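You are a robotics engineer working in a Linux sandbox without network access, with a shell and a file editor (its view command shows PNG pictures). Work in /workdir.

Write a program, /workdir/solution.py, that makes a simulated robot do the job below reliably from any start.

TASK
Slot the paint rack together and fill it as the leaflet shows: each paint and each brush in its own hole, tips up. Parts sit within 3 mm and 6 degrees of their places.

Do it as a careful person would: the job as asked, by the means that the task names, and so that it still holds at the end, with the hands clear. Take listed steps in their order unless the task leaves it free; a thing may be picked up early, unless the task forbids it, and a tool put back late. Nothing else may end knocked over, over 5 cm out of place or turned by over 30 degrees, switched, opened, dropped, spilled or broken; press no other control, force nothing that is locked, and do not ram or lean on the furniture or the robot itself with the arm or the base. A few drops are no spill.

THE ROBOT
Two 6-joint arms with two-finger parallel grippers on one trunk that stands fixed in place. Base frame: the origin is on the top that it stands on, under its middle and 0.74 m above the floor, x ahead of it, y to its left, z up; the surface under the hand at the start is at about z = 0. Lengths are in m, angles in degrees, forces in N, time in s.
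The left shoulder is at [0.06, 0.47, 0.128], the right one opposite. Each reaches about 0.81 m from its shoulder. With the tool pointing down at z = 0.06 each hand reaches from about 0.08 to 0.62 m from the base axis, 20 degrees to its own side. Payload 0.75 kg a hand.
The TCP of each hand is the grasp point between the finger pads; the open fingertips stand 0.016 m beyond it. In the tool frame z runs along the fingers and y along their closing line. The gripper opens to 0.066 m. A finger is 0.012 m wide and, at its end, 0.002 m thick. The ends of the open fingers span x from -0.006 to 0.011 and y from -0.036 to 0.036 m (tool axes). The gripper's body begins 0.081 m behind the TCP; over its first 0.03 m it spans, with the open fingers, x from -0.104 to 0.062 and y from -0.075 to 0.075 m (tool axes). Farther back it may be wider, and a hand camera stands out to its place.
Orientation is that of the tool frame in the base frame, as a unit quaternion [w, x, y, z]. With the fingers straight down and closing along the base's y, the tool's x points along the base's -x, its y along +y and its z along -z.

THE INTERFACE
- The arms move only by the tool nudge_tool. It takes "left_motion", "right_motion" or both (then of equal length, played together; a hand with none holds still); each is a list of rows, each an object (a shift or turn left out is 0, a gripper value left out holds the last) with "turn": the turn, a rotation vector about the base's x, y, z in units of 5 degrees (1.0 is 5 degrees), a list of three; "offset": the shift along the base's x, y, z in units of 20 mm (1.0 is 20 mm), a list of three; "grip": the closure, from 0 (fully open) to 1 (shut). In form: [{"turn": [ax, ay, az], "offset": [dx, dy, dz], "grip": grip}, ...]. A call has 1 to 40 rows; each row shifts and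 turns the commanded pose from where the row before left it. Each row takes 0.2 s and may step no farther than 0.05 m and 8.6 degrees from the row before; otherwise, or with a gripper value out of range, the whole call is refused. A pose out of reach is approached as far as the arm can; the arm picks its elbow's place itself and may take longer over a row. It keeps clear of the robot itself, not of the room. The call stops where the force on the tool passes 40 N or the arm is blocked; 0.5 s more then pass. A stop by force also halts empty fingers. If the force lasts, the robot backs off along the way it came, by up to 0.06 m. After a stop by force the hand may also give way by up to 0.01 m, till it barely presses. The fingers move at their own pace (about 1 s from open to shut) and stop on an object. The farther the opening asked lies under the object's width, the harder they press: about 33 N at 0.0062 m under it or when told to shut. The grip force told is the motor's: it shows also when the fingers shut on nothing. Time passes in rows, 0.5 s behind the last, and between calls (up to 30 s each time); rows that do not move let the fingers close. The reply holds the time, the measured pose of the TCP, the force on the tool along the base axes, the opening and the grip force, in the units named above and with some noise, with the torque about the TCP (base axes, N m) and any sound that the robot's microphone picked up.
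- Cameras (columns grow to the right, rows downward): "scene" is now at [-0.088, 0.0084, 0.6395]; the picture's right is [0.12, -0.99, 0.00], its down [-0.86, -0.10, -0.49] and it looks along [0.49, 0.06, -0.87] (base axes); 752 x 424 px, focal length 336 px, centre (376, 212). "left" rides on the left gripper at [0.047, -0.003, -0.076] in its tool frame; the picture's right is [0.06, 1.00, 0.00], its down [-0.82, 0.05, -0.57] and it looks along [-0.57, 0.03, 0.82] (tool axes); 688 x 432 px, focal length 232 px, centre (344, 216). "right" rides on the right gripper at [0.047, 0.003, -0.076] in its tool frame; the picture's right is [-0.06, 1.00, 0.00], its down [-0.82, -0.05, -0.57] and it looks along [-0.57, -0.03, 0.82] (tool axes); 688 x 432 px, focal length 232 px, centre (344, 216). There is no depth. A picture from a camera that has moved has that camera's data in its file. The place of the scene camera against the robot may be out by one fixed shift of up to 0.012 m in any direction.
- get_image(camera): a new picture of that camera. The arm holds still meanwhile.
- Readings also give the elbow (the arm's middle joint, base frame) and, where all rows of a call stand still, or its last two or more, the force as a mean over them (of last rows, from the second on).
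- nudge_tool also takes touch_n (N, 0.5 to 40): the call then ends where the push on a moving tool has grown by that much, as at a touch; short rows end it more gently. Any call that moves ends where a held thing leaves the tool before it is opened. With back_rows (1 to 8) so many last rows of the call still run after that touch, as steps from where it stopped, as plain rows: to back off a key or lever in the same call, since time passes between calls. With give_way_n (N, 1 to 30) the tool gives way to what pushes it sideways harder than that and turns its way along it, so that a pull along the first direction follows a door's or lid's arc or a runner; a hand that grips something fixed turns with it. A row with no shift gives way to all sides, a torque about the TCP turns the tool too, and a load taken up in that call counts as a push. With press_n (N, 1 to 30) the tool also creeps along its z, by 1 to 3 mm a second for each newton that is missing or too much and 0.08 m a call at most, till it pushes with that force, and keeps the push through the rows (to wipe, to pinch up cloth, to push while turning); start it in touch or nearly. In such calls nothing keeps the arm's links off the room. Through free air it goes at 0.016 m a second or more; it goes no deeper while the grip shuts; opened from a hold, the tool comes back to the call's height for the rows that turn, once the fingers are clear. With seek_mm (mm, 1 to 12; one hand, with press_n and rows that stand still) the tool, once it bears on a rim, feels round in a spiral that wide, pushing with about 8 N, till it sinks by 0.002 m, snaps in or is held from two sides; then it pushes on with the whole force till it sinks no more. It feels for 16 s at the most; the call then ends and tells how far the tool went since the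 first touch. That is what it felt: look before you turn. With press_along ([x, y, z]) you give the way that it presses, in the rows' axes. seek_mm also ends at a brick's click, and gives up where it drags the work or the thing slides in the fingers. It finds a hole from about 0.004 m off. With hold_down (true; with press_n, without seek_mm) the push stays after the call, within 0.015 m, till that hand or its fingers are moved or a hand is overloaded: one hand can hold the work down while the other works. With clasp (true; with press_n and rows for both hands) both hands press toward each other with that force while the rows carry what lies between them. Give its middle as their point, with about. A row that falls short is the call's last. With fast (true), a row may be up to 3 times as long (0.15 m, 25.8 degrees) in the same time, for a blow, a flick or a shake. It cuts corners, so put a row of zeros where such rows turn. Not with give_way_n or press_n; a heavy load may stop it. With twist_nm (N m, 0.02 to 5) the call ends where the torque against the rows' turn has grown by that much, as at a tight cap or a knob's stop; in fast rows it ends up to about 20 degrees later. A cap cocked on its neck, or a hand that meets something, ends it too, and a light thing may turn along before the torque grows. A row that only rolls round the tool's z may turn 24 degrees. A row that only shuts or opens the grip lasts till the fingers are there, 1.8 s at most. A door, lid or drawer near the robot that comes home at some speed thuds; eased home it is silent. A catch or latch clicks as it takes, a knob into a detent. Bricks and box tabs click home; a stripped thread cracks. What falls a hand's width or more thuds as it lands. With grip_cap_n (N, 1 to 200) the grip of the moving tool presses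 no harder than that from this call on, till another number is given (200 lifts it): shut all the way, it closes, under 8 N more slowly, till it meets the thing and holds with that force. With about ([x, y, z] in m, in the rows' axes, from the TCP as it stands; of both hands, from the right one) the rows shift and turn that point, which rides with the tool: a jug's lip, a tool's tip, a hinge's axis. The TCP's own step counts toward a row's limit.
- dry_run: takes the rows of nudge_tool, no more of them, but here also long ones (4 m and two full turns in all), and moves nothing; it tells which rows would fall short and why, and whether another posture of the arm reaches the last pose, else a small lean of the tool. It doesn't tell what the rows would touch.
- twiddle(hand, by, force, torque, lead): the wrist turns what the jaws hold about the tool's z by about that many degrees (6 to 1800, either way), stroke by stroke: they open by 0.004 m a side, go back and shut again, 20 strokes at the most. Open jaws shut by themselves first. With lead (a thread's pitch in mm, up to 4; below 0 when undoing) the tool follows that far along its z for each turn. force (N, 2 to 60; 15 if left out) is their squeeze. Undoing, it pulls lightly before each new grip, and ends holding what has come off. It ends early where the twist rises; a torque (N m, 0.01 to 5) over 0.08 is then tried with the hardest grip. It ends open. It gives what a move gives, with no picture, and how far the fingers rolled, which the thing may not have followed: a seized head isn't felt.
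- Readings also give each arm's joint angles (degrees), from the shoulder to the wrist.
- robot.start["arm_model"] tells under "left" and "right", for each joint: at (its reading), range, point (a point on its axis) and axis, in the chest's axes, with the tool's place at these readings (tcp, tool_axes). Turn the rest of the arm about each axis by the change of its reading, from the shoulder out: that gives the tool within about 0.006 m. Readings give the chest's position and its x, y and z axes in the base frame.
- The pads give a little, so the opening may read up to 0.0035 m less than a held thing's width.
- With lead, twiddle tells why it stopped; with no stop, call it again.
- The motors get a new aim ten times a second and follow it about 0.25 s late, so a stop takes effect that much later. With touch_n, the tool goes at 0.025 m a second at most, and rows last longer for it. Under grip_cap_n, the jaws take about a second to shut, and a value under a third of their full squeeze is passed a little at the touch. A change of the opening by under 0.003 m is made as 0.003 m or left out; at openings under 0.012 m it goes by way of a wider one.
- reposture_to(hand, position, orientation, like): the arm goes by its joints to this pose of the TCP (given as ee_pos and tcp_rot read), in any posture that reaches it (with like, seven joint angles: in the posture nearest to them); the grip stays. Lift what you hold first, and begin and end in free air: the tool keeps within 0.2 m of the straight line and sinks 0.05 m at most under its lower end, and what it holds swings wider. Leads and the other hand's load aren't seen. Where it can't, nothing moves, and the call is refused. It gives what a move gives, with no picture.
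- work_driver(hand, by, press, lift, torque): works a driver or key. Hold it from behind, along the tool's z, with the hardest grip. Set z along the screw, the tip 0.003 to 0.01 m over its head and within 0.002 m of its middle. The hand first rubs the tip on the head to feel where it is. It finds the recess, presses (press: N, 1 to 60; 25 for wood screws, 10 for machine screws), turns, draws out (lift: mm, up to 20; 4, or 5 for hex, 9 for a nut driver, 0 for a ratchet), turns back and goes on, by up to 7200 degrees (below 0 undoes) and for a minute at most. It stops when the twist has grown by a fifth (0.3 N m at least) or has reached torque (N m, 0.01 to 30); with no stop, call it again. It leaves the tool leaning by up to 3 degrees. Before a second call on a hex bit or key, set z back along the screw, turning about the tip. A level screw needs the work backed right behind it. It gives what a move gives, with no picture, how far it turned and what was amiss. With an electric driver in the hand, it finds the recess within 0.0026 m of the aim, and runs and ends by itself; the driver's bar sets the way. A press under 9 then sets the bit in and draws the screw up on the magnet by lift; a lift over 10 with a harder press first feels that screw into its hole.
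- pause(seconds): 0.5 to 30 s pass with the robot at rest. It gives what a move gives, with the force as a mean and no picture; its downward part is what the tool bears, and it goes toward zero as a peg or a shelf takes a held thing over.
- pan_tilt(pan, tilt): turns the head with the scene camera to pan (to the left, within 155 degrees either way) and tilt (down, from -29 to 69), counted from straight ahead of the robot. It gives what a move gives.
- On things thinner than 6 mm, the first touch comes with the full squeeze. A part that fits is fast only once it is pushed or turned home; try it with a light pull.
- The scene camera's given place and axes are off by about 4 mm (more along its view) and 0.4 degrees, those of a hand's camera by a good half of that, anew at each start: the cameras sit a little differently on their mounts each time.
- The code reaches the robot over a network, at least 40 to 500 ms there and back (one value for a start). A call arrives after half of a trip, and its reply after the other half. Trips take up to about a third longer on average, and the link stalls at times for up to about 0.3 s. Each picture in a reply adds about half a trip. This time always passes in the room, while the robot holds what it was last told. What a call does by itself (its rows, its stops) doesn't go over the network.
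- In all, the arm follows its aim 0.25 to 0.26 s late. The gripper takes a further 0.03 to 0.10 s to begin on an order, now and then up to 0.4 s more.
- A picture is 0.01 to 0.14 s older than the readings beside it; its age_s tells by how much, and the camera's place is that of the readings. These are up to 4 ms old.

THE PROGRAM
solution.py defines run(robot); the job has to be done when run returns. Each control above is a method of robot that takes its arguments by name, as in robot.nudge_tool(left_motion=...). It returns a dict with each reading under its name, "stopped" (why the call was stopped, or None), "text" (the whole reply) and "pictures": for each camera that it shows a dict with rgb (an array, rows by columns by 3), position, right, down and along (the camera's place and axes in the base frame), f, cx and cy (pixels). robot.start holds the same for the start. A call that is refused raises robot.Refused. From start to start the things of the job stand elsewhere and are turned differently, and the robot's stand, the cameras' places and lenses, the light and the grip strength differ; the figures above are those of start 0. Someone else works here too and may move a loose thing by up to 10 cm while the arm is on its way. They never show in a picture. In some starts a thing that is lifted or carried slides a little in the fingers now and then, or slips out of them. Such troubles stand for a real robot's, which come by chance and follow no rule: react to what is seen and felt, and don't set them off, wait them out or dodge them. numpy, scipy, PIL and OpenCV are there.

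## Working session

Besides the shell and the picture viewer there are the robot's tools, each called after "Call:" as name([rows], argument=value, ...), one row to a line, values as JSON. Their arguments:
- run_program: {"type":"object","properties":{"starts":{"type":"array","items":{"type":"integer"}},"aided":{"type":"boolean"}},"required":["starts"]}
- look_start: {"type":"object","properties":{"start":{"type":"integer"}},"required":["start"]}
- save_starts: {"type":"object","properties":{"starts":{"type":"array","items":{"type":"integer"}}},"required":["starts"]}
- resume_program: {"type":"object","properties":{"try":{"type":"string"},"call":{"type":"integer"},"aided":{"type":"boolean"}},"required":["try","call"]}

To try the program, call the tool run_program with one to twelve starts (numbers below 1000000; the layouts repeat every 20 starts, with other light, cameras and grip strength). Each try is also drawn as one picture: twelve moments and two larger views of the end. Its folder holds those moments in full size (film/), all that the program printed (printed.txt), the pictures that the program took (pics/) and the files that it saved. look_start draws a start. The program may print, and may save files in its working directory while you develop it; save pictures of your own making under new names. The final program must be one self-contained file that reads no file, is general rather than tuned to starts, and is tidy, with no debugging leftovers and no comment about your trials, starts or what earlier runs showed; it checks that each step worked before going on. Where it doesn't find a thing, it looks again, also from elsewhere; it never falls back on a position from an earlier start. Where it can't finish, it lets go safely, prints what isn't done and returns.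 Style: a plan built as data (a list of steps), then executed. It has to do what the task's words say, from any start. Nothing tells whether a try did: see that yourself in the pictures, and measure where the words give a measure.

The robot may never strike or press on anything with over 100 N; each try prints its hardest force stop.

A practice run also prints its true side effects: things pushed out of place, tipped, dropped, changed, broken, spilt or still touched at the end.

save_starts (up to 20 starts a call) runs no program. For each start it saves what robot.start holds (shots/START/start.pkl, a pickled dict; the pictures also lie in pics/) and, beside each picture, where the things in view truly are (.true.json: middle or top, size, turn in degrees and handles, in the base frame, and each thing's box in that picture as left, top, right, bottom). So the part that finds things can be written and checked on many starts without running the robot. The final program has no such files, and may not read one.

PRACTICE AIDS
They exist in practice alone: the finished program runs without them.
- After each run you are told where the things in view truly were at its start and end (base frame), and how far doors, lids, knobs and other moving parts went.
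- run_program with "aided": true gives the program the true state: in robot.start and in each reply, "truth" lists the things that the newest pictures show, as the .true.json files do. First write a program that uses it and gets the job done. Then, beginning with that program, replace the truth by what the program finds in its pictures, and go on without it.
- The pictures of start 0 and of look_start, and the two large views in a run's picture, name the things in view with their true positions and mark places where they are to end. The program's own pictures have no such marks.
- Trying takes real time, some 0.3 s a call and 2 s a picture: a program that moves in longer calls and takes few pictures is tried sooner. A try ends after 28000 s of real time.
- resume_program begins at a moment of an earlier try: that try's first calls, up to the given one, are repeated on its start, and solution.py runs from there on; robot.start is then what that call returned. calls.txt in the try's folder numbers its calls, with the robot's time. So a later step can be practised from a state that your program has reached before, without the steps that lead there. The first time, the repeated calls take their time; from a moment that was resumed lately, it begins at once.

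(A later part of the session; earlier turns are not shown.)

```bash
cd /workdir; cat src/80_grasp.py src/85_route.py
```

```text
# ------------------------------------------------------------------------------------------------
# Grasps
# ------------------------------------------------------------------------------------------------

APPROACH = 55 * MM
LIFT = 55 * MM


@dataclass(eq=False)
class Grasp:
    tool: np.ndarray  # the tool's pose in the thing's frame
    width: float
    opening: float    # of the fingers as they come
    cost: float = 0.0


def grasps(width, spots, yaws, leans, cost=0.0, sides=(UPRIGHT,), play=14):
    """Grasps with the fingertips at the spots (mm), from above or from other sides."""
    return [Grasp(pose(np.multiply(spot, MM)) @ side @ pointing(yaw * DEG, lean * DEG) @ pose(-FINGERTIPS),
                  width * MM, (width + play) * MM, cost + abs(lean) / 30)
            for spot, side, yaw, lean in itertools.product(spots, sides, yaws, sorted({*leans, *np.negative(leans)}))]


ACROSS, ALONG, ALL_ROUND = (0, 180), (90, 270), range(0, 360, 30)
FRONT_AND_BACK, LEFT_AND_RIGHT = (spin(axis, np.array([90, -90]) * DEG) for axis in (0, 1))
PLATE_GRASPS = (grasps(14, [(0, 0, 3)], ALONG, (0, 8, 16, 24), play=23)
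                + grasps(44, [(0, 0, 3)], ACROSS, (0, 10, 20, 30, 45), 1)
                + grasps(44, [(-30, 0, 3.5), (30, 0, 3.5)], ACROSS, (0, 10, 20, 30, 45), 2)
                + grasps(44, [(-60, 0, 3.5), (60, 0, 3.5)], ACROSS, (0, 20, 40), 4))
GRASPS = {
    RISER: (grasps(40, [(0, 0, 16)], ACROSS, (0, 15, 30, 45))
            + grasps(40, [(-35, 0, 16), (35, 0, 16)], ACROSS, (0, 25, 50), 2)
            + grasps(40, [(x, 0, 14) for x in (-35, 0, 35)], ACROSS, (0, 25, 50), 2, [spin(0, np.pi)])
            + grasps(30, [(x, 0, 15) for x in (-35, 0, 35)], ACROSS, (0, 25, 50), 2, FRONT_AND_BACK)),
    SIDE_PANEL: (grasps(6, [(0, 6, 50)], ALONG, (0, 10, 20, 30, 40, 50))
                 + grasps(6, [(0, 30, 52), (0, -22, 27)], ALONG, (0, 15, 30, 45, 60), 0.7)
                 + grasps(48.6, [(0, -31, 24.3)], ALONG, (0, 20, 40), 1, LEFT_AND_RIGHT)),
    BACK_PANEL: (grasps(6, [(0, 0, 72)], ACROSS, (0, 10, 20, 30, 40))
                 + grasps(6, [(-35, 0, 78), (35, 0, 78)], ACROSS, (0, 25, 45), 2)
                 + grasps(8.5, [(-93.75, 0, 24), (93.75, 0, 24)], ALONG, (0, 15), 3, FRONT_AND_BACK, play=4)),
    UPPER_PLATE: PLATE_GRASPS,
    LOWER_PLATE: PLATE_GRASPS,
    BOTTLE: (grasps(16.8, [(0, 0, 60)], ALL_ROUND, (0, 15, 30, 45, 60))
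             + grasps(24, [(0, 0, 30)], ALL_ROUND, (50, 90), 1)),
    BRUSH: (grasps(10.4, [(0, 0, 92)], ALL_ROUND, (0, 15, 30, 45, 60))
            + grasps(7, [(0, 0, 56)], ALL_ROUND, (60, 100), 1)),
}


def opening_to_leave(thing, width):
    """Fingers that reach into a plate's holes go to the holes' middles, where neither can stay wedged."""
    return max(width + 8 * MM, PLATE_GRASPS[0].opening if thing and thing.shape in PLATES else 0)


def awkwardness(joints):
    """Grows as the arm is stretched or folded, or its wrist straightened or rolled; endless out of reach."""
    elbow, roll, bend = np.moveaxis(joints[..., 2:5], -1, 0) / DEG
    strain = (np.maximum(55 - elbow, 0) / 15 + np.maximum(44 - elbow, 0) / 2 + np.maximum(elbow - 135, 0) / 20
              + np.maximum(35 - bend, 0) / 10 + np.abs(roll) / 90)
    return np.where(Arm.within_range(joints), strain, np.inf)


def reaching(tool, rise):
    """The tool's poses as it comes to a grasp and as it goes up from there."""
    parts = np.linspace(0, 1, 4)[:, None] * Z
    return np.concatenate([tool[..., None, :, :] @ pose(-APPROACH * parts),
                           pose(rise * parts[1:]) @ tool[..., None, :, :]], -3)


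def fit_together(first, second):
    """Whether two hands can hold a thing at once with these grasps, and come and go."""
    def hand(grasp):
        balls = np.vstack([hand_balls(grasp.opening), WRIST_BALLS + (0, 0, 0, ARM_GUARD / 2)])
        balls[:, 3] += 0.07 * length(balls[:, :3] - FINGERTIPS)
        return balls

    return all(clearance(carry_balls(reaching(moving.tool, 0)[:4], hand(moving)),
                         [cluster("hand", hand(still), still.tool)]).min() > 6 * MM
               for moving, still in ((first, second), (second, first)))


# ------------------------------------------------------------------------------------------------
# Routes: which hand takes a thing and how, and whether it has to pass it on or put it down on the way
# ------------------------------------------------------------------------------------------------

HAND_OVER_COST = 3
STANDS_ALONE = (RISER, *PLATES, BOTTLE)
MEETINGS = np.array([shift(x, y, z) @ spin(2, yaw * DEG) @ spin(1, pitch * DEG) @ spin(0, roll * DEG)
                     for x, y, z, yaw, pitch, roll in itertools.product(
                         (0.2, 0.27, 0.34), (-0.08, 0, 0.08), (0.16, 0.22, 0.29),
                         (-25, 0, 25), (20, 0, -30, -60), (-25, 0, 25))])


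@dataclass(eq=False)
class Hold:
    arm: Arm
    grasp: Grasp
    end: np.ndarray = None  # the pose that it brings the thing to
    in_the_air: bool = False


class Planner(Lookout):
    def __init__(self, robot, plan):
        super().__init__(robot, plan)
        self.failed_grasps = defaultdict(list)

    def doubt(self, thing, grasp):
        """What it costs that grasps like this one have failed on the thing."""
        return sum(4 + 2 * (failed is grasp) for failed in self.failed_grasps[thing]
                   if failed.width == grasp.width and length(carry(failed.tool - grasp.tool, FINGERTIPS)) < 5 * MM)

    def crowding(self, arm, tool, rise, opening, solids):
        """What it costs that the arm comes near the solids or the room at this grasp."""
        solids = solids + self.trunk + [self.table.at(shift(z=-4 * MM))]
        postures = arm.joints_for(reaching(tool, rise))
        gap = min(self.gaps(arm, postures, opening, solids).min(),
                  self.gaps(arm, postures, opening, self.walls).min() - 5 * MM)
        return np.inf if gap < 1 * MM else max(0, 1 - gap / (12 * MM)) ** 2 * 2

    def meeting(self, thing, giver, taker):
        """A pose in the air at which the thing can go from one hold to the other, or None."""
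        if not fit_together(giver.grasp, taker.grasp):
            return None
        left, right = sorted((giver, taker), key=lambda hold: hold.arm.sign)
        tools = np.array([left.grasp.tool, right.grasp.tool])
        leftward = unit(tools[1, :3, 2] - tools[0, :3, 2])
        ahead = unit(np.cross(tools[:, :3, 2].sum(0) + 0.01 * tools[0, :3, 0], leftward))
        between = pose(carry(tools, FINGERTIPS).mean(0), np.c_[ahead, leftward, np.cross(ahead, leftward)])
        places = MEETINGS @ inverse(between)
        postures = np.array([hold.arm.joints_for(reaching(places @ hold.grasp.tool, 0)[:, [0, 3]])
                             for hold in (left, right)])
        costs = awkwardness(postures).sum((0, 2)) + 8 * places[:, 2, 3] - 2 * places[:, 2, 2]
        best = np.argsort(costs)[:min(80, np.isfinite(costs).sum())]
        solids = self.solids([thing]) + self.trunk + self.walls + [self.table]
        for index in best:
            if clearance(carry_balls(places[index], thing.shape.balls), solids) > 25 * MM and all(
                    self.gaps(hold.arm, joints, hold.grasp.opening, solids).min() > 25 * MM
                    for hold, joints in zip((left, right), postures[:, index])):
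                return places[index]
        return None

    def free_places(self, thing):
        """Upright poses for the thing on the bare mat, clear of everything else; the handiest first."""
        places = np.array([on_table(x, y, heading * DEG) for x, y, heading in itertools.product(
            np.arange(0, 0.46, 0.045), np.arange(-0.36, 0.37, 0.045), range(0, 360, 45))])
        places = places[np.argsort(length(places[:, :2, 3] - (0.2, 0)), kind="stable")]
        balls = carry_balls(places, thing.shape.balls)
        cells = ((balls[..., :2] - (MAP_X[0], MAP_Y[0])) / CELL).astype(int)
        room = cv2.distanceTransform(self.bare_mat.astype(np.uint8), cv2.DIST_L2, 3) * CELL
        bare = (room[cells[..., 0], cells[..., 1]] > balls[..., 3] + 8 * MM).all(1)
        round_the_rack = block("rack", *BASE.bounds + np.array([[-25], [25]]) * MM, self.base.pose)
        return places[bare][clearance(balls[bare], [*self.solids([thing]), *self.trunk, round_the_rack]) > 25 * MM][:160]

    def route(self, thing, ends, rise, without=()):
        """The holds that bring the thing from where it is down into one of the end poses, or None."""
        if not len(ends):
            return None
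        solids = self.solids([thing, *without])
        holds = self.route_by((), thing, ends, rise, solids)
        if thing.shape in STANDS_ALONE and (holds is None or self.doubt(thing, holds[0].grasp)):
            return self.route_by(self.free_places(thing), thing, ends, rise, solids) or holds
        return holds

    def route_by(self, places, thing, ends, rise, solids):
        """The best route that changes holds at these places or, given none, in the air."""
        holder = self.holding(thing)
        holds = [Hold(arm, grasp) for arm in self.arms for grasp in GRASPS[thing.shape]
                 if clearance(carry_balls(grasp.tool, PALM), [thing.at(UPRIGHT)]) > 4 * MM]
        if holder:
            width = holder.opening
            holds.append(Hold(holder, Grasp(inverse(holder.in_hand), width, opening_to_leave(thing, width))))
        tools, signs = np.array([hold.grasp.tool for hold in holds]), np.array([hold.arm.sign for hold in holds])
        own_costs, doubts = np.array([(hold.grasp.cost + 0.01, self.doubt(thing, hold.grasp)) for hold in holds]).T
        start, goal, known, reached = len(holds), len(holds) + 1, {}, {}
        resting = dict(enumerate(places, goal + 1)) | {start: thing.pose}

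        def strain(frames, height):
            costs = np.zeros((len(holds), len(frames)))
            for arm in self.arms:
                own = signs == arm.sign
                costs[own] = awkwardness(arm.joints_for(reaching(frames @ tools[own, None], height))).mean(-1)
            return costs

        def best_end(index):
            hold, least = holds[index], np.inf
            opening = opening_to_leave(thing, hold.grasp.width)
            for cost, end in sorted(zip(ending[index], ends), key=lambda option: option[0]):
                if cost < least:
                    tool = end @ hold.grasp.tool
                    key = (hold.arm.side, *np.round(tool[:3].ravel(), 3))
                    if key not in known:
                        known[key] = self.crowding(hold.arm, tool, rise, opening, solids)
                    if cost + known[key] < least:
                        least, reached[index, goal] = cost + known[key], end
            return least

        def surcharge(first, second):
            if second == goal:
                return best_end(first) - ending[first].min()
            if first == start and holder:
                return 0
            if max(first, second) in resting:
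                hold = holds[min(first, second)]
                place = reached[first, second] = resting[max(first, second)]
                return self.crowding(hold.arm, place @ hold.grasp.tool, LIFT, hold.grasp.opening, solids)
            reached[first, second] = self.meeting(thing, holds[first], holds[second])
            return np.inf if reached[first, second] is None else 0

        ending, likeness = strain(ends, rise), tools[:, :3, 2] @ tools[:, :3, 2].T
        costs = np.full((goal + 1 + len(places),) * 2, np.inf)
        costs[:start, goal] = ending.min(1) + own_costs / 4
        if holder:
            costs[start, start - 1] = 1
        else:
            costs[start, :start] = strain(thing.pose[None], LIFT)[:, 0] / 2 + own_costs + doubts
        if len(places):
            costs[:start, goal + 1:] = strain(places, LIFT) + own_costs[:, None] + 1
            costs[goal + 1:, :start] = costs[:start, goal + 1:].T
        else:
            costs[:start, :start] = np.where((signs[:, None] != signs) & (likeness < 0.8),
                                             HAND_OVER_COST + 2 * np.maximum(likeness, 0) + own_costs + doubts, np.inf)
        way = cheapest_way(costs, start, goal, surcharge, 3000)
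        return way and [Hold(holds[i].arm, holds[i].grasp, reached[i, j], j < start)
                        for i, j in zip(way[1:], way[2:]) if i < start]

    def shut_in(self):
        """The things that no hand would get at any more once the steps before their own are done."""
        solids, things = self.base.pieces + self.leaflet.pieces, []
        for step in self.steps_left:
            for thing in filter(step.takes, self.resting()):
                if thing.shape in STANDS_ALONE and step is not self.steps_left[0] and not any(
                        self.crowding(arm, thing.pose @ grasp.tool, LIFT, grasp.opening, solids) < 1
                        for grasp in GRASPS[thing.shape] for arm in self.arms):
                    things.append(thing)
            solids.append(step.thing(self.base.pose @ step.seats[0]))
        return things

    def in_the_way(self, thing, step):
        """A loose thing without which there would be a route for this step, or None."""
        loose = [each for each in self.resting() if each.shape in STANDS_ALONE and each is not thing]
        return next((each for each in sorted(loose, key=lambda each: length(each.middle - thing.middle))
                     if self.route(thing, self.base.pose @ step.seats, step.rise, [each])), None)
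```

```bash
cd /workdir; cat src/90_work.py src/95_plan.py
```

```text
# ------------------------------------------------------------------------------------------------
# The work: taking a thing, bringing it to the rack and sliding it in
# ------------------------------------------------------------------------------------------------

LAST_LOOK = 24 * MM
TURNED = 10 * DEG  # a thing that has turned this far in the fingers needs a new route

# How a thing may have slid in the fingers: down and sideways (mm), and about their closing line (degrees).
SMALL_SLIDES = [(drop, 0, 0) for drop in (0, -6, -3, 3, 6, 10, 15)] + [(2, 0, turn) for turn in (-16, -8, 8, 16)]
LARGE_SLIDES = (list(itertools.product((0, 7), (0,), range(-96, 97, 8)))
                + list(itertools.product((-12, 0, 7, 14, 21), (-21, -14, -7, 0, 7, 14, 21), (0,))))


def seated(thing, seat, leeway):
    """Whether the thing is in its seat, give or take the play of its slots or holes."""
    miss = np.abs(thing.middle - thing.at(seat).middle)
    return miss[2] < leeway and length(miss[:2]) < 6 * MM and apart(thing.pose, seat)[1] < 7 * DEG


class Worker(Planner):
    def __init__(self, robot, plan):
        super().__init__(robot, plan)
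        self.taken_from = {}

    # ---- taking and leaving ----

    def approach(self, thing, hold):
        arm, grasp = hold.arm, hold.grasp
        self.travel(arm, arm.joints_for(thing.pose @ grasp.tool @ shift(z=-APPROACH)), grasp.opening)

    def close_on(self, thing, hold):
        arm, grasp, tips = hold.arm, hold.grasp, pose(FINGERTIPS)
        for short in (14 * MM, 0):
            self.line(arm, thing.pose @ grasp.tool @ shift(z=-short), 3 * MM)
            self.settle(arm, thing.pose @ grasp.tool @ shift(z=-short) @ tips, tips,
                        (2, 2, 4, 2, 2, 2) if short else (0.8, 0.8, 1, 1.5, 1.5, 1.5))
        if apart(arm.tool @ tips, thing.pose @ grasp.tool @ tips)[0] < 4 * MM:
            self.grip(arm, 0)
        if not -3.5 * MM < arm.opening - grasp.width < 2 * MM:
            self.failed_grasps[thing].append(grasp)
            self.leave(arm, grasp.opening)
            raise Setback("the fingers did not close on it")

    def leave(self, arm, opening=None):
        opening, arm.held = opening or opening_to_leave(arm.held, arm.opening), None
        self.relax(arm)
        self.grip(arm, opening)
        self.line(arm, arm.tool @ shift(z=-APPROACH), 4 * MM)

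    def take(self, thing, hold):
        arm = hold.arm
        self.approach(thing, hold)
        views = self.look(arm)
        self.measure(thing, views)
        self.review([each for each in self.resting() if 0 < length(each.middle - thing.middle) < 0.14], views)
        if self.strayed:
            raise Setback("something beside it has been moved")
        self.line(arm, thing.pose @ hold.grasp.tool @ shift(z=-LAST_LOOK), 4 * MM)
        self.measure(thing, self.look(arm))
        self.close_on(thing, hold)
        arm.held, arm.in_hand, self.taken_from[thing] = thing, inverse(arm.tool) @ thing.pose, thing.pose
        for part in self.trunk:
            if clearance(thing.balls, [part]) < 8 * MM and not self.homes(thing):
                self.line(arm, pose(unit((thing.middle - part.pose[:3, 3]) * (1, 1, 0)) * 6 * MM) @ arm.tool, 3 * MM)
        self.line(arm, shift(z=LIFT) @ arm.tool, 4 * MM)
        views = self.look(arm, None)
        found = self.find_in_hand(arm, views)
        if found.match > GOOD_MATCH and apart(thing.pose, found.pose)[1] > TURNED:
            self.measure_held(arm, views)

    def set_down(self, hold):
        arm, thing = hold.arm, hold.arm.held
        self.travel(arm, arm.joints_for(shift(z=LIFT) @ hold.end @ inverse(arm.in_hand)))
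        self.lower(arm, hold.end, (40, 20) if self.homes(thing) else (12,))
        thing.pose = hold.end
        self.failed_grasps[thing].clear()
        self.leave(arm)

    def hand_over(self, thing, giver, taker):
        self.park(taker.arm)
        self.travel(giver.arm, giver.arm.joints_for(giver.end @ inverse(giver.arm.in_hand)))
        self.approach(thing, taker)
        self.measure_held(giver.arm, self.look(*self.arms, None))
        self.close_on(thing, taker)
        taker.arm.held, taker.arm.in_hand = thing, inverse(taker.arm.tool) @ thing.pose
        self.leave(giver.arm, giver.grasp.opening)

    def get_hold(self, thing, holds):
        """Goes through the holds of a route and returns the last one."""
        if not self.holding(thing):
            self.take(thing, holds[0])
        for giver, taker in zip(holds, holds[1:]):
            if giver.in_the_air:
                self.hand_over(thing, giver, taker)
            else:
                self.set_down(giver)
                self.park(self.other(taker.arm))
                self.take(thing, taker)
        return holds[-1]

    def find_in_hand(self, arm, views):
        thing, tips = arm.held, arm.tool @ pose(FINGERTIPS)
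        down = -tips[2, :3]
        for slides in (SMALL_SLIDES, SMALL_SLIDES + LARGE_SLIDES):
            found = fit_widely(thing, views, self.solids([thing]), tips, (1.5, 1, 1.5, 1.5, 2.5, 1.5),
                               [pose((drop * down + aside * np.cross(down, Y)) * MM) @ spin(1, turn * DEG)
                                for drop, aside, turn in slides])
            if found.match > GOOD_MATCH:
                break
        return found

    def measure_held(self, arm, views):
        """Measures how the thing sits in the fingers, also if it has slid in them."""
        thing, found = arm.held, self.find_in_hand(arm, views)
        if found.match < LEAST_MATCH:
            raise Setback("it can't be made out in the fingers")
        angle = apart(thing.pose, found.pose)[1]
        thing.pose, arm.in_hand = found.pose, inverse(arm.tool) @ found.pose
        if angle > TURNED:
            raise Setback("it has turned in the fingers")

    # ---- sliding in ----

    def watch(self, arm, seat):
        """Brings the other hand's camera to where it sees the thing and the rack, out of the arm's way."""
        helper, thing, tool = self.other(arm), arm.held, seat @ inverse(arm.in_hand)
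        solids = self.surroundings(helper, [thing, self.base])
        for joints in arm.joints_for(reaching(tool, 0)[[0, 3]]):
            solids += arm_solids(arm, joints, arm.opening)
        self.go_and_see(helper, [thing, self.base], solids)

    def lower(self, arm, seat, entries):
        """Steers the held thing down through its slots or holes; tells whether it came home."""
        thing = arm.held
        half_length = thing.shape.bounds[1][:2].max()
        tolerance = np.array([0.5, 0.5, 1.5, 0.9, 0.9, min(0.5 * MM / half_length / DEG, 2)])

        def height():
            return (thing.pose[2, 3] - seat[2, 3]) / MM

        for entry in (*entries, 0):
            if height() > entry + 9:
                self.line(arm, shift(z=(entry + 6) * MM) @ seat @ inverse(arm.in_hand), 3 * MM)
            if entry:
                self.settle(arm, shift(z=(entry + 4) * MM) @ seat, arm.in_hand, tolerance * (1, 1, 2, 1, 1, 1))
            stalls = 0
            while height() > (entry - 5 if entry else 2.5 if stalls > 4 else 1.2 if stalls > 1 else -0.7):
                before = height()
                self.settle(arm, shift(z=(before - 2.5) * MM) @ seat, arm.in_hand, tolerance, tries=1)
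                stalls += height() > before - 0.4
                if stalls > 9:
                    return height() < min(entries[-1] - 3, 8)
        return True

    def slide_in(self, arm, step, end):
        thing, place = arm.held, inverse(self.base.pose) @ end

        def over_seat(height):
            return shift(z=height) @ self.base.pose @ place @ inverse(arm.in_hand)

        def measure_both():
            views = self.look(*self.arms)
            self.measure(self.base, views)
            self.measure_held(arm, views)

        self.travel(arm, arm.joints_for(over_seat(step.rise)))
        self.watch(arm, end)
        measure_both()
        self.line(arm, over_seat(step.rise))
        for _ in range(3):
            self.line(arm, over_seat((step.entries[0] + 10) * MM), 4 * MM)
            measure_both()
            if self.lower(arm, self.base.pose @ place, step.entries):
                measure_both()
                if seated(thing, self.base.pose @ place, 6 * MM):
                    thing.pose = self.base.pose @ place
                    return self.leave(arm)
            self.line(arm, shift(z=max(over_seat(step.rise)[2, 3] - arm.tool[2, 3], 0)) @ arm.tool, 4 * MM)
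        raise Setback("it would not slide in")

    def seen_seated(self, thing, place, views):
        """Measures the rack with the thing in its place, then the thing by itself."""
        rack = Thing("rack", BASE, pose=self.base.pose, riders=(*self.base.riders, thing.at(place)))
        found = refine(rack, views, self.solids([self.base, thing]))
        if found.match > LEAST_MATCH:
            self.base.pose = found.pose
        thing.pose = self.base.pose @ place
        leans = np.array((-3, 0, 3) if thing.shape is BRUSH else (0,)) * DEG
        pivot = thing.pose @ shift(z=40 * MM) if thing.shape is BRUSH else pose(thing.middle)
        found = fit_widely(thing, views, self.solids([thing]), pivot, (1, 1, 1, 1.5, 1.5, 0.7),
                           [shift(z=z * MM) @ spin(0, a) @ spin(1, b) for z in (0, 4, 9) for a in leans for b in leans])
        thing.pose = found.pose
        return found.match > LEAST_MATCH and seated(thing, self.base.pose @ place, 3.5 * MM)

    def check_let_go(self, arm, thing, views):
        """Grips the thing again if it has come along with the opened fingers."""
        found = fit(thing.at(arm.tool @ arm.in_hand), views, self.solids([thing]), arm.tool, (3, 3, 3, 3, 3, 3))
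        if found.match > GOOD_MATCH:
            arm.held = thing
            self.grip(arm, 0)
            raise Setback("it came along with the fingers")

    def check_seated(self, arm, thing, step):
        place, views = inverse(self.base.pose) @ thing.pose, self.look(*self.arms)
        if not self.seen_seated(thing, place, views):
            self.check_let_go(arm, thing, views)
            self.go_and_see(arm, [thing, self.base], self.surroundings(arm, [thing, self.base]))
            if not self.seen_seated(thing, place, self.look(*self.arms, None)):
                raise Setback("it does not sit in its place")
        self.things.remove(thing)
        self.base.riders += (thing.at(inverse(self.base.pose) @ thing.pose if thing.shape is BRUSH else place),)
        self.steps_left.remove(step)

    # ---- a whole step, and what to do when it fails ----

    def carry_out(self, step):
        things = [thing for thing in self.things if step.takes(thing)]
        things = [thing for thing in things if self.holding(thing)] or things
        self.take_stock(self.base, self.leaflet, *things)
        if not self.holding(things[0]):
            self.empty_hands()
            for thing, seat in itertools.product(things, self.base.pose @ step.seats):
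                if seated(thing, seat, 2 * MM):
                    thing.pose = seat
                    return self.check_seated(min(self.arms, key=lambda arm: apart(arm.tool, seat)[0]), thing, step)
            for thing in self.shut_in():
                self.move_aside(thing)
        routes = [(self.route(thing, self.base.pose @ step.seats, step.rise), thing) for thing in things]
        holds, thing = min(routes, key=lambda route: len(route[0]) if route[0] else np.inf)
        if not holds:
            self.empty_hands()
            hindrance = self.in_the_way(thing, step)
            if hindrance:
                self.move_aside(hindrance)
            raise Setback(f"the {hindrance.name} was in the way" if hindrance else "no arm can bring it to its place")
        last = self.get_hold(thing, holds)
        self.slide_in(last.arm, step, last.end)
        self.check_seated(last.arm, thing, step)

    def put_down(self, thing, places):
        """Brings the thing to one of the places, if there is a route to any; tells whether there is."""
        holds = self.route(thing, places, LIFT)
        if holds:
            self.set_down(self.get_hold(thing, holds))
            self.take_stock()
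        return bool(holds)

    def move_aside(self, thing):
        return thing.shape in STANDS_ALONE and self.put_down(thing, self.free_places(thing))

    def put_back(self, thing):
        """Puts a held thing on the bare mat or, if it can't stand there, where it was taken from."""
        if not (self.move_aside(thing) or self.put_down(thing, self.taken_from[thing] @ same_looking_turns(thing.shape))):
            raise Setback("there is no place to put it down")

    def empty_hands(self):
        for arm in self.arms:
            if arm.held:
                self.put_back(arm.held)
        for arm in self.arms:
            self.park(arm)

    def recover(self):
        """Brings both hands up into free air after a setback."""
        self.take_readings(self.robot.pause(seconds=1))
        for arm in sorted(self.arms, key=lambda arm: arm.held is not None):
            if arm.opening < EMPTY_BELOW:
                self.grip(arm, opening_to_leave(None, arm.opening))
            if self.gaps(arm, arm.joints, arm.opening, self.surroundings(arm), arm.load) < 8 * MM:
                if arm.held:
                    self.line(arm, shift(z=LIFT) @ arm.tool, 4 * MM)
                else:
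                    self.leave(arm)
            higher = arm.joints_for(straight(arm.tool, shift(z=max(0.22 - arm.tool[2, 3], 0)) @ arm.tool, 8 * MM))
            free = self.gaps(arm, higher, arm.opening, self.surroundings(arm)) > 8 * MM
            if free[0]:
                self.follow(arm, higher[np.logical_and.accumulate(free)])
            if not arm.aim_known:
                self.anchor(arm)

    def attempt(self, name, action, *arguments):
        """Tells whether the action went through; if not, the hands are freed for the next one."""
        try:
            action(*arguments)
            return True
        except Setback as setback:
            print(f"{name}: {setback}")
        for _ in range(3):
            with suppress(Setback):
                self.recover()
                break
        return False


# ------------------------------------------------------------------------------------------------
# The leaflet, step by step
# ------------------------------------------------------------------------------------------------

PLAN = [
    Step("riser", RISER, "wood", (0, 18, 12), (10,)),
    Step("right side panel", SIDE_PANEL, "wood", (86, 0, 3), (9,)),
    Step("left side panel", SIDE_PANEL, "wood", (-86, 0, 3), (9,)),
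    Step("back panel", BACK_PANEL, "wood", (0, 47, 12), (62, 32)),
    Step("lower plate", LOWER_PLATE, "wood", (0, -31, 42), (10,)),
    Step("upper plate", UPPER_PLATE, "wood", (0, 18, 74), (10,)),
    Step("black paint", BOTTLE, "black", (-60, 18, 42), (38,)),
    Step("grey paint", BOTTLE, "grey", (-20, 18, 42), (38,)),
    Step("white paint", BOTTLE, "white", (20, 18, 42), (38,)),
    Step("yellow paint", BOTTLE, "yellow", (60, 18, 42), (38,)),
    Step("brown paint", BOTTLE, "brown", (-20, -31, 12), (36,)),
    Step("green paint", BOTTLE, "green", (20, -31, 12), (36,)),
    Step("orange brush", BRUSH, "orange", (-60, -31, 3), (45, 9)),
    Step("teal brush", BRUSH, "teal", (60, -31, 3), (45, 9)),
]
ATTEMPTS = 7
FRESH_GRASP_AFTER = 4


def execute(worker, step):
    """Tries a step until it is done or has failed too often; tells which."""
    for count in range(1, ATTEMPTS + 1):
        if worker.attempt(step.name, worker.carry_out, step):
            return True
        if count == FRESH_GRASP_AFTER:
            worker.attempt(step.name, worker.empty_hands)
    return False


def run(robot):
    worker = Worker(robot, PLAN)
    done = (any(worker.attempt("looking round", worker.first_survey) for _ in range(ATTEMPTS))
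            and all(execute(worker, step) for step in PLAN))
    any(worker.attempt("clearing the hands", worker.empty_hands) for _ in range(ATTEMPTS))
    if done:
        worker.attempt("last look", worker.check_rack)
    else:
        print("Not done:", ", ".join(step.name for step in worker.steps_left))
```

```bash
cd /workdir; cat src/70_rig.py src/75_lookout.py
```

```text
# ------------------------------------------------------------------------------------------------
# The rig: moves the arms clear of what is known to be in the room, and takes pictures
# ------------------------------------------------------------------------------------------------

TRAVEL_GAP = 18 * MM
EMPTY_BELOW = 2.5 * MM
PARKED = np.array([15, -10, 85, 0, 100, 15]) * DEG
JOINT_COST = np.array([1, 1, 0.8, 0.5, 0.5, 0.25])


def pointing(yaw, pitch=0.0, roll=0.0):
    """The tool's axes with its camera looking toward `yaw` and its fingers raised that way by `pitch`."""
    return spin(2, yaw) @ spin(1, np.negative(pitch)) @ spin(0, roll) @ FINGERS_DOWN


def cheapest_way(costs, start, goal, surcharge, tries):
    """The best chain of a graph's nodes, or None. What a leg costs beyond its estimate is worked out
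    only once it is part of the best chain so far."""
    examined = set()
    for _ in range(tries):
        before = dijkstra(costs, indices=start, return_predecessors=True)[1]
        if before[goal] < 0:
            break
        way = [goal]
        while way[0] != start:
            way.insert(0, before[way[0]])
        fresh = [leg for leg in zip(way, way[1:]) if leg not in examined]
        if not fresh:
            return way
        for leg in sorted(fresh, key=lambda leg: start not in leg and goal not in leg):
            examined.add(leg)
            costs[leg] += surcharge(*leg)
            if costs[leg] == np.inf:
                break
    return None


class Rig:
    def __init__(self, robot):
        self.robot = robot
        self.mat = Mat(robot.start["pictures"].values())
        self.arms = [Arm(side, robot.start) for side in ("left", "right")]
        self.random = np.random.default_rng(0)
        self.things = []
        self.table = block("table", (-2, -2, -1), (2, 2, 0))
        self.walls = [block("wall", (-2, 0.57, -1), (2, 2, 2)), block("wall", (0.66, -2, -1), (2, 2, 2))]
        self.trunk = [cluster("pole", [(0, 0, -0.035, 0.068), *np.linspace((0, 0, 0, 0.03), (0, 0, 0.15, 0.03), 7),
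                                       *np.linspace((0, 0, 0.05, 0.03), (-0.11, 0, 0.58, 0.03), 22)])]
        for arm in self.arms:
            plate = [(*spot, 10, 14) for spot in circle(0, 0, 31) * 6]
            turret = [(0, 0, z, 72) for z in (20, 50, 80, 110)] + [(x, 0, 25, 55) for x in (-90, -125, -160)]
            self.trunk.append(cluster("stand", np.array(plate + turret) * MM, shift(*arm.shoulder[:2])))

    def other(self, arm):
        return self.arms[arm is self.arms[0]]

    def holding(self, thing):
        return next((arm for arm in self.arms if arm.held is thing), None)

    def solids(self, without=()):
        return [piece for thing in self.things if thing.pose is not None and thing not in without
                for piece in thing.pieces]

    def surroundings(self, arm, without=()):
        other = self.other(arm)
        return (self.solids((*without, arm.held)) + self.trunk + self.walls + [self.table]
                + arm_solids(other, other.joints, other.opening))

    @staticmethod
    def gaps(arm, joints, opening, solids, load=None):
        """For each of the postures, how near the arm comes to the solids and to itself;
        `load` is balls in the tool's frame."""
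        (tool, hand), wrist, *links = arm_parts(arm, joints, opening)
        hand = hand if load is None else np.vstack([hand, load])
        gaps = clearance(np.concatenate([carry_balls(*part) for part in [(tool, hand), wrist] + links], -2), solids)
        for frame, balls in links:
            outer_balls = carry_balls(inverse(frame) @ tool, hand[2 * len(FINGER):])
            gaps = np.minimum(gaps, clearance(outer_balls, [cluster("arm", balls)]) + 10 * MM)
        return np.where(arm.within_range(joints), gaps, -1)

    # ---- moving ----

    def take_readings(self, reply):
        for arm in self.arms:
            arm.take_readings(reply)
        for arm in self.arms:
            if arm.held and arm.opening < EMPTY_BELOW:
                lost, arm.held = arm.held, None
                lost.lose()
                raise Setback(f"the {lost.name} slipped out of the fingers")
            if arm.held:
                arm.held.pose = arm.tool @ arm.in_hand

    def send(self, arm, aims, opening=None):
        """Leads the arm's aim through the given joint angles."""
        poses = arm.read_pose(np.vstack([arm.aim, aims]))
        rows = [{"offset": (step[:3] / (20 * MM)).tolist(), "turn": (step[3:] / (5 * DEG)).tolist()}
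                for step in np.round(difference(poses[:-1], poses[1:]), 9)]
        if opening is not None:
            rows[0]["grip"] = float(max(1 - opening / FULL_OPENING, 0))
        for first in range(0, len(rows), 40):
            try:
                reply = self.robot.nudge_tool(**{arm.side + "_motion": rows[first:first + 40]})
            except self.robot.Refused as refusal:
                raise Setback(f"the {arm.side} arm refused to move: {refusal}") from None
            stopped = reply["stopped"] or "commanded pose is now" in reply["text"]
            arm.aim = aims[first:first + 40][-1]
            if stopped:
                arm.take_readings(reply)
                arm.aim, arm.aim_known = arm.joints, False
            self.take_readings(reply)
            if stopped:
                raise Setback(f"the {arm.side} arm stopped: {reply['stopped'] or 'it fell short'}")

    def anchor(self, arm):
        """Makes the arm's aim known again; needs free air."""
        aim = arm.joints + arm.dead_band(arm.joints).mean(0)
        place = arm.read_pose(aim)
        turn = np.roll(Rotation.from_matrix(place[:3, :3]).as_quat(), 1)
        try:
            reply = self.robot.reposture_to(hand=arm.side, position=place[:3, 3].tolist(),
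                                            orientation=turn.tolist(), like=np.insert(aim / DEG, 2, 0).tolist())
        except self.robot.Refused:
            return
        arm.aim, arm.aim_known = aim, True
        self.take_readings(reply)

    def follow(self, arm, postures, opening=None):
        self.send(arm, arm.aims_along(postures), opening)

    def line(self, arm, tool, step=8 * MM):
        postures = arm.joints_for(straight(arm.tool, tool, step))
        if not arm.within_range(postures, slack=6 * DEG).all():
            raise Setback(f"the {arm.side} arm can't go straight there")
        self.follow(arm, postures)

    def settle(self, arm, goal, carried, tolerance, tries=8):
        """Steers a frame carried by the tool to its goal; `tolerance` is in mm and degrees."""
        tolerance = np.multiply(tolerance, UNITS)
        for _ in range(tries):
            if (np.abs(difference(arm.tool @ carried, goal)) < tolerance).all():
                return
            self.send(arm, [arm.aim_toward(goal, carried, tolerance / 2.5)])

    def find_way(self, arm, goal, opening):
        """Postures that lead to the goal, each in a straight line of the joints from the one before."""
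        solids, ends = self.surroundings(arm), np.array([arm.joints, goal])
        inside = np.clip(ends, JOINT_LOW + 1e-6, JOINT_HIGH - 1e-6)
        end_gaps = self.gaps(arm, inside, opening, solids, arm.load)

        def clear(postures):
            from_ends = length((postures[:, None] - inside) * JOINT_COST)
            needed = np.minimum(TRAVEL_GAP, (end_gaps - 1.5 * MM + 0.06 * from_ends).min(1))
            return self.gaps(arm, postures, opening, solids, arm.load) > needed

        def leg_clear(first, last):
            return clear(np.linspace(first, last, int(length((last - first) * JOINT_COST) / (2 * DEG)) + 2)).all()

        if leg_clear(*inside):
            return ends
        raised = [arm.joints_for(shift(z=z) @ arm.tool_at(inside)) for z in (0.04, 0.08, 0.13, 0.19)]
        blends = np.clip(self.random.uniform(-0.4, 1.4, (160, 1)) + self.random.normal(0, 0.2, (160, 6)), 0, 1)
        scatter = self.random.normal((0, -14, 0, 0, 0, 0), (12, 12, 15, 12, 15, 20), (160, 6)) * DEG
        stops = np.vstack([*raised, PARKED, ends[0] + blends * (goal - ends[0]) + scatter])
        stops = np.vstack([inside, stops[clear(stops)]])
        way = cheapest_way(cdist(stops * JOINT_COST, stops * JOINT_COST) + 0.1, 0, 1,
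                           lambda i, j: 0 if leg_clear(stops[i], stops[j]) else np.inf, 200)
        return way and np.vstack([ends[0], stops[way[1:]]])

    def travel(self, arm, goal, opening=None):
        """Takes the arm to a posture, round whatever is in the way."""
        widest = max(arm.opening, opening or 0)
        way = self.find_way(arm, goal, widest)
        if way is None and goal is not PARKED and not self.other(arm).held:
            self.park(self.other(arm))
            way = self.find_way(arm, goal, widest)
        if way is None:
            raise Setback(f"no clear way for the {arm.side} arm")
        postures = []
        for first, last in zip(way, way[1:]):
            tools = arm.tool_at(np.linspace(first, last, 21))
            distance, angle = apart(tools[:-1], tools[1:])
            rows = int(20 * max(distance.max() / (24 * MM), angle.max() / (4.6 * DEG))) + 3
            postures += list(first + (1 - np.cos(np.arange(1, rows + 1) / rows * np.pi))[:, None] / 2 * (last - first))
        self.follow(arm, postures, opening)
        if goal is PARKED or not arm.aim_known:
            self.anchor(arm)

    def park(self, arm):
        if length(arm.joints - PARKED) > 5 * DEG:
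            self.travel(arm, PARKED)

    def relax(self, arm):
        self.send(arm, [arm.joints + arm.dead_band(arm.joints).mean(0)])

    def grip(self, arm, opening):
        self.send(arm, [arm.aim], opening)

    # ---- looking ----

    def look(self, *arms):
        """Views from these hands' cameras, once the arms are at rest; None stands for the scene camera."""
        self.take_readings(self.robot.pause(seconds=0.5))
        return [self.view_from(arm) for arm in arms]

    def view_from(self, arm):
        name = arm.side if arm else "scene"
        picture = self.robot.get_image(camera=name)["pictures"][name]
        expected = arm.tool @ arm.mount if arm else reported_pose(picture)
        camera = self.mat.locate(picture, expected)
        if arm:
            if camera is not None and (len(arm.sightings) < 5 or apart(camera, expected)[0] < 4 * MM):
                arm.calibrate(arm.joints, camera)
            camera = arm.tool @ arm.mount
        robot = self.trunk + [part for each in self.arms for part in arm_solids(each, each.joints, each.opening, 0)]
        return View(picture, expected if camera is None else camera, np.vstack([part.balls for part in robot]))

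    def viewpoints(self, arm, things, solids):
        """Postures from which the hand's camera would see all the things well, the best first."""
        solids = solids + [piece for thing in things for piece in thing.pieces]
        yaw, pitch, distance = np.array(list(itertools.product(
            np.arange(-180, 180, 20) * DEG, np.array([-5, 15, 35, 55]) * DEG, (0.15, 0.2, 0.28)))).T
        tools = pointing(yaw, pitch)
        sight = carry(arm.mount, distance[:, None] * unit(np.array([0, -0.45, 1])))
        tools[:, :3, 3] = things[0].middle - np.einsum("nij,nj->ni", tools[:, :3, :3], sight)
        postures = arm.joints_for(tools)
        postures = postures[arm.within_range(postures, slack=-4 * DEG)]
        postures = postures[self.gaps(arm, postures, FULL_OPENING, solids) > 25 * MM]
        screens = [solid for solid in solids if solid is not self.table and solid not in self.walls]
        merits = [sum(sharpness(thing, arm.tool_at(joints) @ arm.mount, screens) for thing in things)
                  - 0.5 * length((joints - arm.joints) * JOINT_COST) for joints in postures]
        return postures[np.argsort(merits)[::-1]]


# ------------------------------------------------------------------------------------------------
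# Keeping track of where everything is
# ------------------------------------------------------------------------------------------------

# The left hand's tour, mirrored for the right: x, y, z (m), yaw, pitch, roll (degrees).
TOUR = [(0.29, 0.16, 0.24, -45, 15, 10), (0.2, 0.16, 0.22, 10, 10, 0), (0.18, 0.17, 0.22, -130, -10, -15),
        (0.24, 0.28, 0.22, -185, 0, 0), (0.33, 0.32, 0.22, -100, -20, 10), (0.44, 0.38, 0.24, 0, 0, 0),
        (0.36, 0.34, 0.25, 50, -20, 0)]


class Lookout(Rig):
    def __init__(self, robot, plan):
        super().__init__(robot)
        self.steps_left = list(plan)
        self.base, self.holder = Thing("base", BASE), Thing("holder", HOLDER)
        self.leaflet, self.brush_stand = Thing("leaflet", LEAFLET, "white"), Thing("brush stand", BRUSH_STAND)
        self.things = [self.leaflet, self.base, self.holder, self.brush_stand]
        self.things += [step.thing() for step in sorted(plan, key=lambda step: step.shape is not BACK_PANEL)]
        self.walls += [block("not yet seen", (-1, -0.38, 0), (1, 0.38, 0.15)),
                       block("not yet seen", (0.47, -0.26, 0), (1, 0.26, 0.27))]
        self.off_the_mat, self.bare_mat, self.strayed = [], None, set()

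    def tour(self, arm, scatter=0):
        """Views from all round one side of the table; with `scatter` from other places than before."""
        views, mirror = [], np.array([1, -arm.sign] * 3)
        for stop in mirror * (TOUR + scatter * self.random.normal(0, (0.03, 0.03, 0.01, 25, 5, 5), np.shape(TOUR))):
            joints = arm.joints_for(pose(stop[:3]) @ pointing(*stop[3:] * DEG))
            if self.gaps(arm, joints, FULL_OPENING, self.surroundings(arm)) > TRAVEL_GAP:
                self.travel(arm, joints, FULL_OPENING)
                views += self.look(arm)
        self.park(arm)
        return views

    def overview(self):
        for arm in self.arms:
            self.park(arm)
        return self.look(*self.arms, None)

    def first_survey(self):
        """Calibrates the arms and finds the room's bounds and all things, from above all that stands there."""
        self.robot.pan_tilt(pan=0, tilt=60)
        for arm in self.arms:
            self.anchor(arm)
        views = self.look(*self.arms)
        self.park(self.arms[1])
        views += self.tour(self.arms[0]) + self.tour(self.arms[1]) + self.overview()
        self.find_bounds(views)
        self.identify(views)

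    def find_bounds(self, views):
        self.bare_mat = colour_map(views, "mat", 0) > 0.3
        near, far = MAP_X[self.bare_mat.mean(1) > 0.15][[0, -1]]
        right, left = MAP_Y[self.bare_mat.mean(0) > 0.15][[0, -1]]
        self.walls = [block("wall", (-2, left, -1), (2, 2, 2)), block("wall", (far, -2, -1), (2, 2, 2)),
                      block("next table", (-2, -2, -1), (2, right - 0.04, 0.3))]
        self.off_the_mat = [block("edge", (-2, -2, -1), (near, 2, 0.1)), block("edge", (-2, -2, -1), (2, right, 0.1))]

    def homes(self, thing):
        """The poses in which the thing would stand in the holder or the brush stand."""
        if thing.shape in PANELS and self.holder.pose is not None:
            return [self.holder.pose @ on_table(0, y * MM, turn * DEG, 5 * MM)
                    for y in HOLDER_SLOTS for turn in ((90, -90) if thing.shape is SIDE_PANEL else (0,))]
        if thing.shape is BRUSH and self.brush_stand.pose is not None:
            return [self.brush_stand.pose @ shift(y=y * MM) for y in (-26, 26)]
        return []

    def ways_in(self, thing):
        """If the thing is due next: its seat in the rack, and where it would be caught just over that."""
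        return [shift(z=height * MM) @ self.base.pose @ step.seats[0] for step in self.steps_left[:1]
                if step.takes(thing) and self.base.pose is not None for height in (0, step.entries[-1])]

    def identify(self, views):
        """Searches the views for all things whose place is not known; harder once the plain ones are found."""
        while self.strayed:
            self.strayed.pop().lose()
        missing, room = self.missing(), self.trunk + self.walls + self.off_the_mat + [self.table]
        for tries in (4, 15):
            for thing in self.missing():
                hints = self.homes(thing) + self.ways_in(thing) + [thing.last_seen] * (thing.last_seen is not None)
                thing.pose = search(thing, hints, views, self.solids() + room, tries)
        for thing in missing:
            if thing.last_seen is not None and thing.shape in GRASPS:
                thing.pose = search_where_lost(thing, views, self.solids([thing]) + room, self.random)
        for shape in {thing.shape for thing in missing if thing.pose is not None} & {BOTTLE, BRUSH}:
            sort_by_colour([thing for thing in missing if thing.shape is shape], views, self.solids())

    def missing(self):
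        return [thing for thing in self.things if thing.pose is None]

    def resting(self):
        return [thing for thing in self.things if thing.pose is not None and not self.holding(thing)]

    def review(self, things, views):
        """Notes which of the things have strayed from where they were."""
        for thing in things:
            found = refine(thing, views, self.solids([thing]))
            if found.edges > 40 and found.match < LEAST_MATCH - 0.05:
                self.strayed.add(thing)
            elif found.match > 0.7 and apart(thing.pose, found.pose)[0] > 4 * MM:
                thing.pose = found.pose

    def take_stock(self, *needed):
        """Looks over the table, and looks again from all round for what is not where it was."""
        views = self.overview()
        self.review(self.resting(), views)
        if self.strayed or self.missing():
            for arm in self.arms:
                views += [] if arm.held else self.tour(arm, scatter=1)
            self.review(self.resting(), views)
            self.identify(views)
        for thing in needed:
            if thing.pose is None:
                raise Setback(f"the {thing.name} is nowhere to be seen")

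    def measure(self, thing, views):
        """Measures a resting thing from close by."""
        found = refine(thing, views, self.solids([thing]))
        if found.match > LEAST_MATCH:
            thing.pose = found.pose
        elif found.edges > 25:
            self.strayed.add(thing)
            raise Setback(f"the {thing.name} is not where it was")

    def check_rack(self):
        """A last look, with the hands clear, at all that has been put into the rack."""
        views = self.overview()
        self.measure(self.base, views)
        solids = self.solids()
        for piece in solids:
            if piece.shape in (*PLATES, BOTTLE, BRUSH):
                found = refine(piece, views, [solid for solid in solids if solid is not piece], 0.5)
                if found.edges > 25 and found.match < LEAST_MATCH - 0.1:
                    print(f"Not done: the {piece.name} can't be seen in its place any more.")

    def go_and_see(self, arm, things, solids):
        for joints in self.viewpoints(arm, things, solids)[:3]:
            if self.find_way(arm, joints, FULL_OPENING) is not None:
                return self.travel(arm, joints, FULL_OPENING)
        raise Setback("there is no place to see it from")
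```

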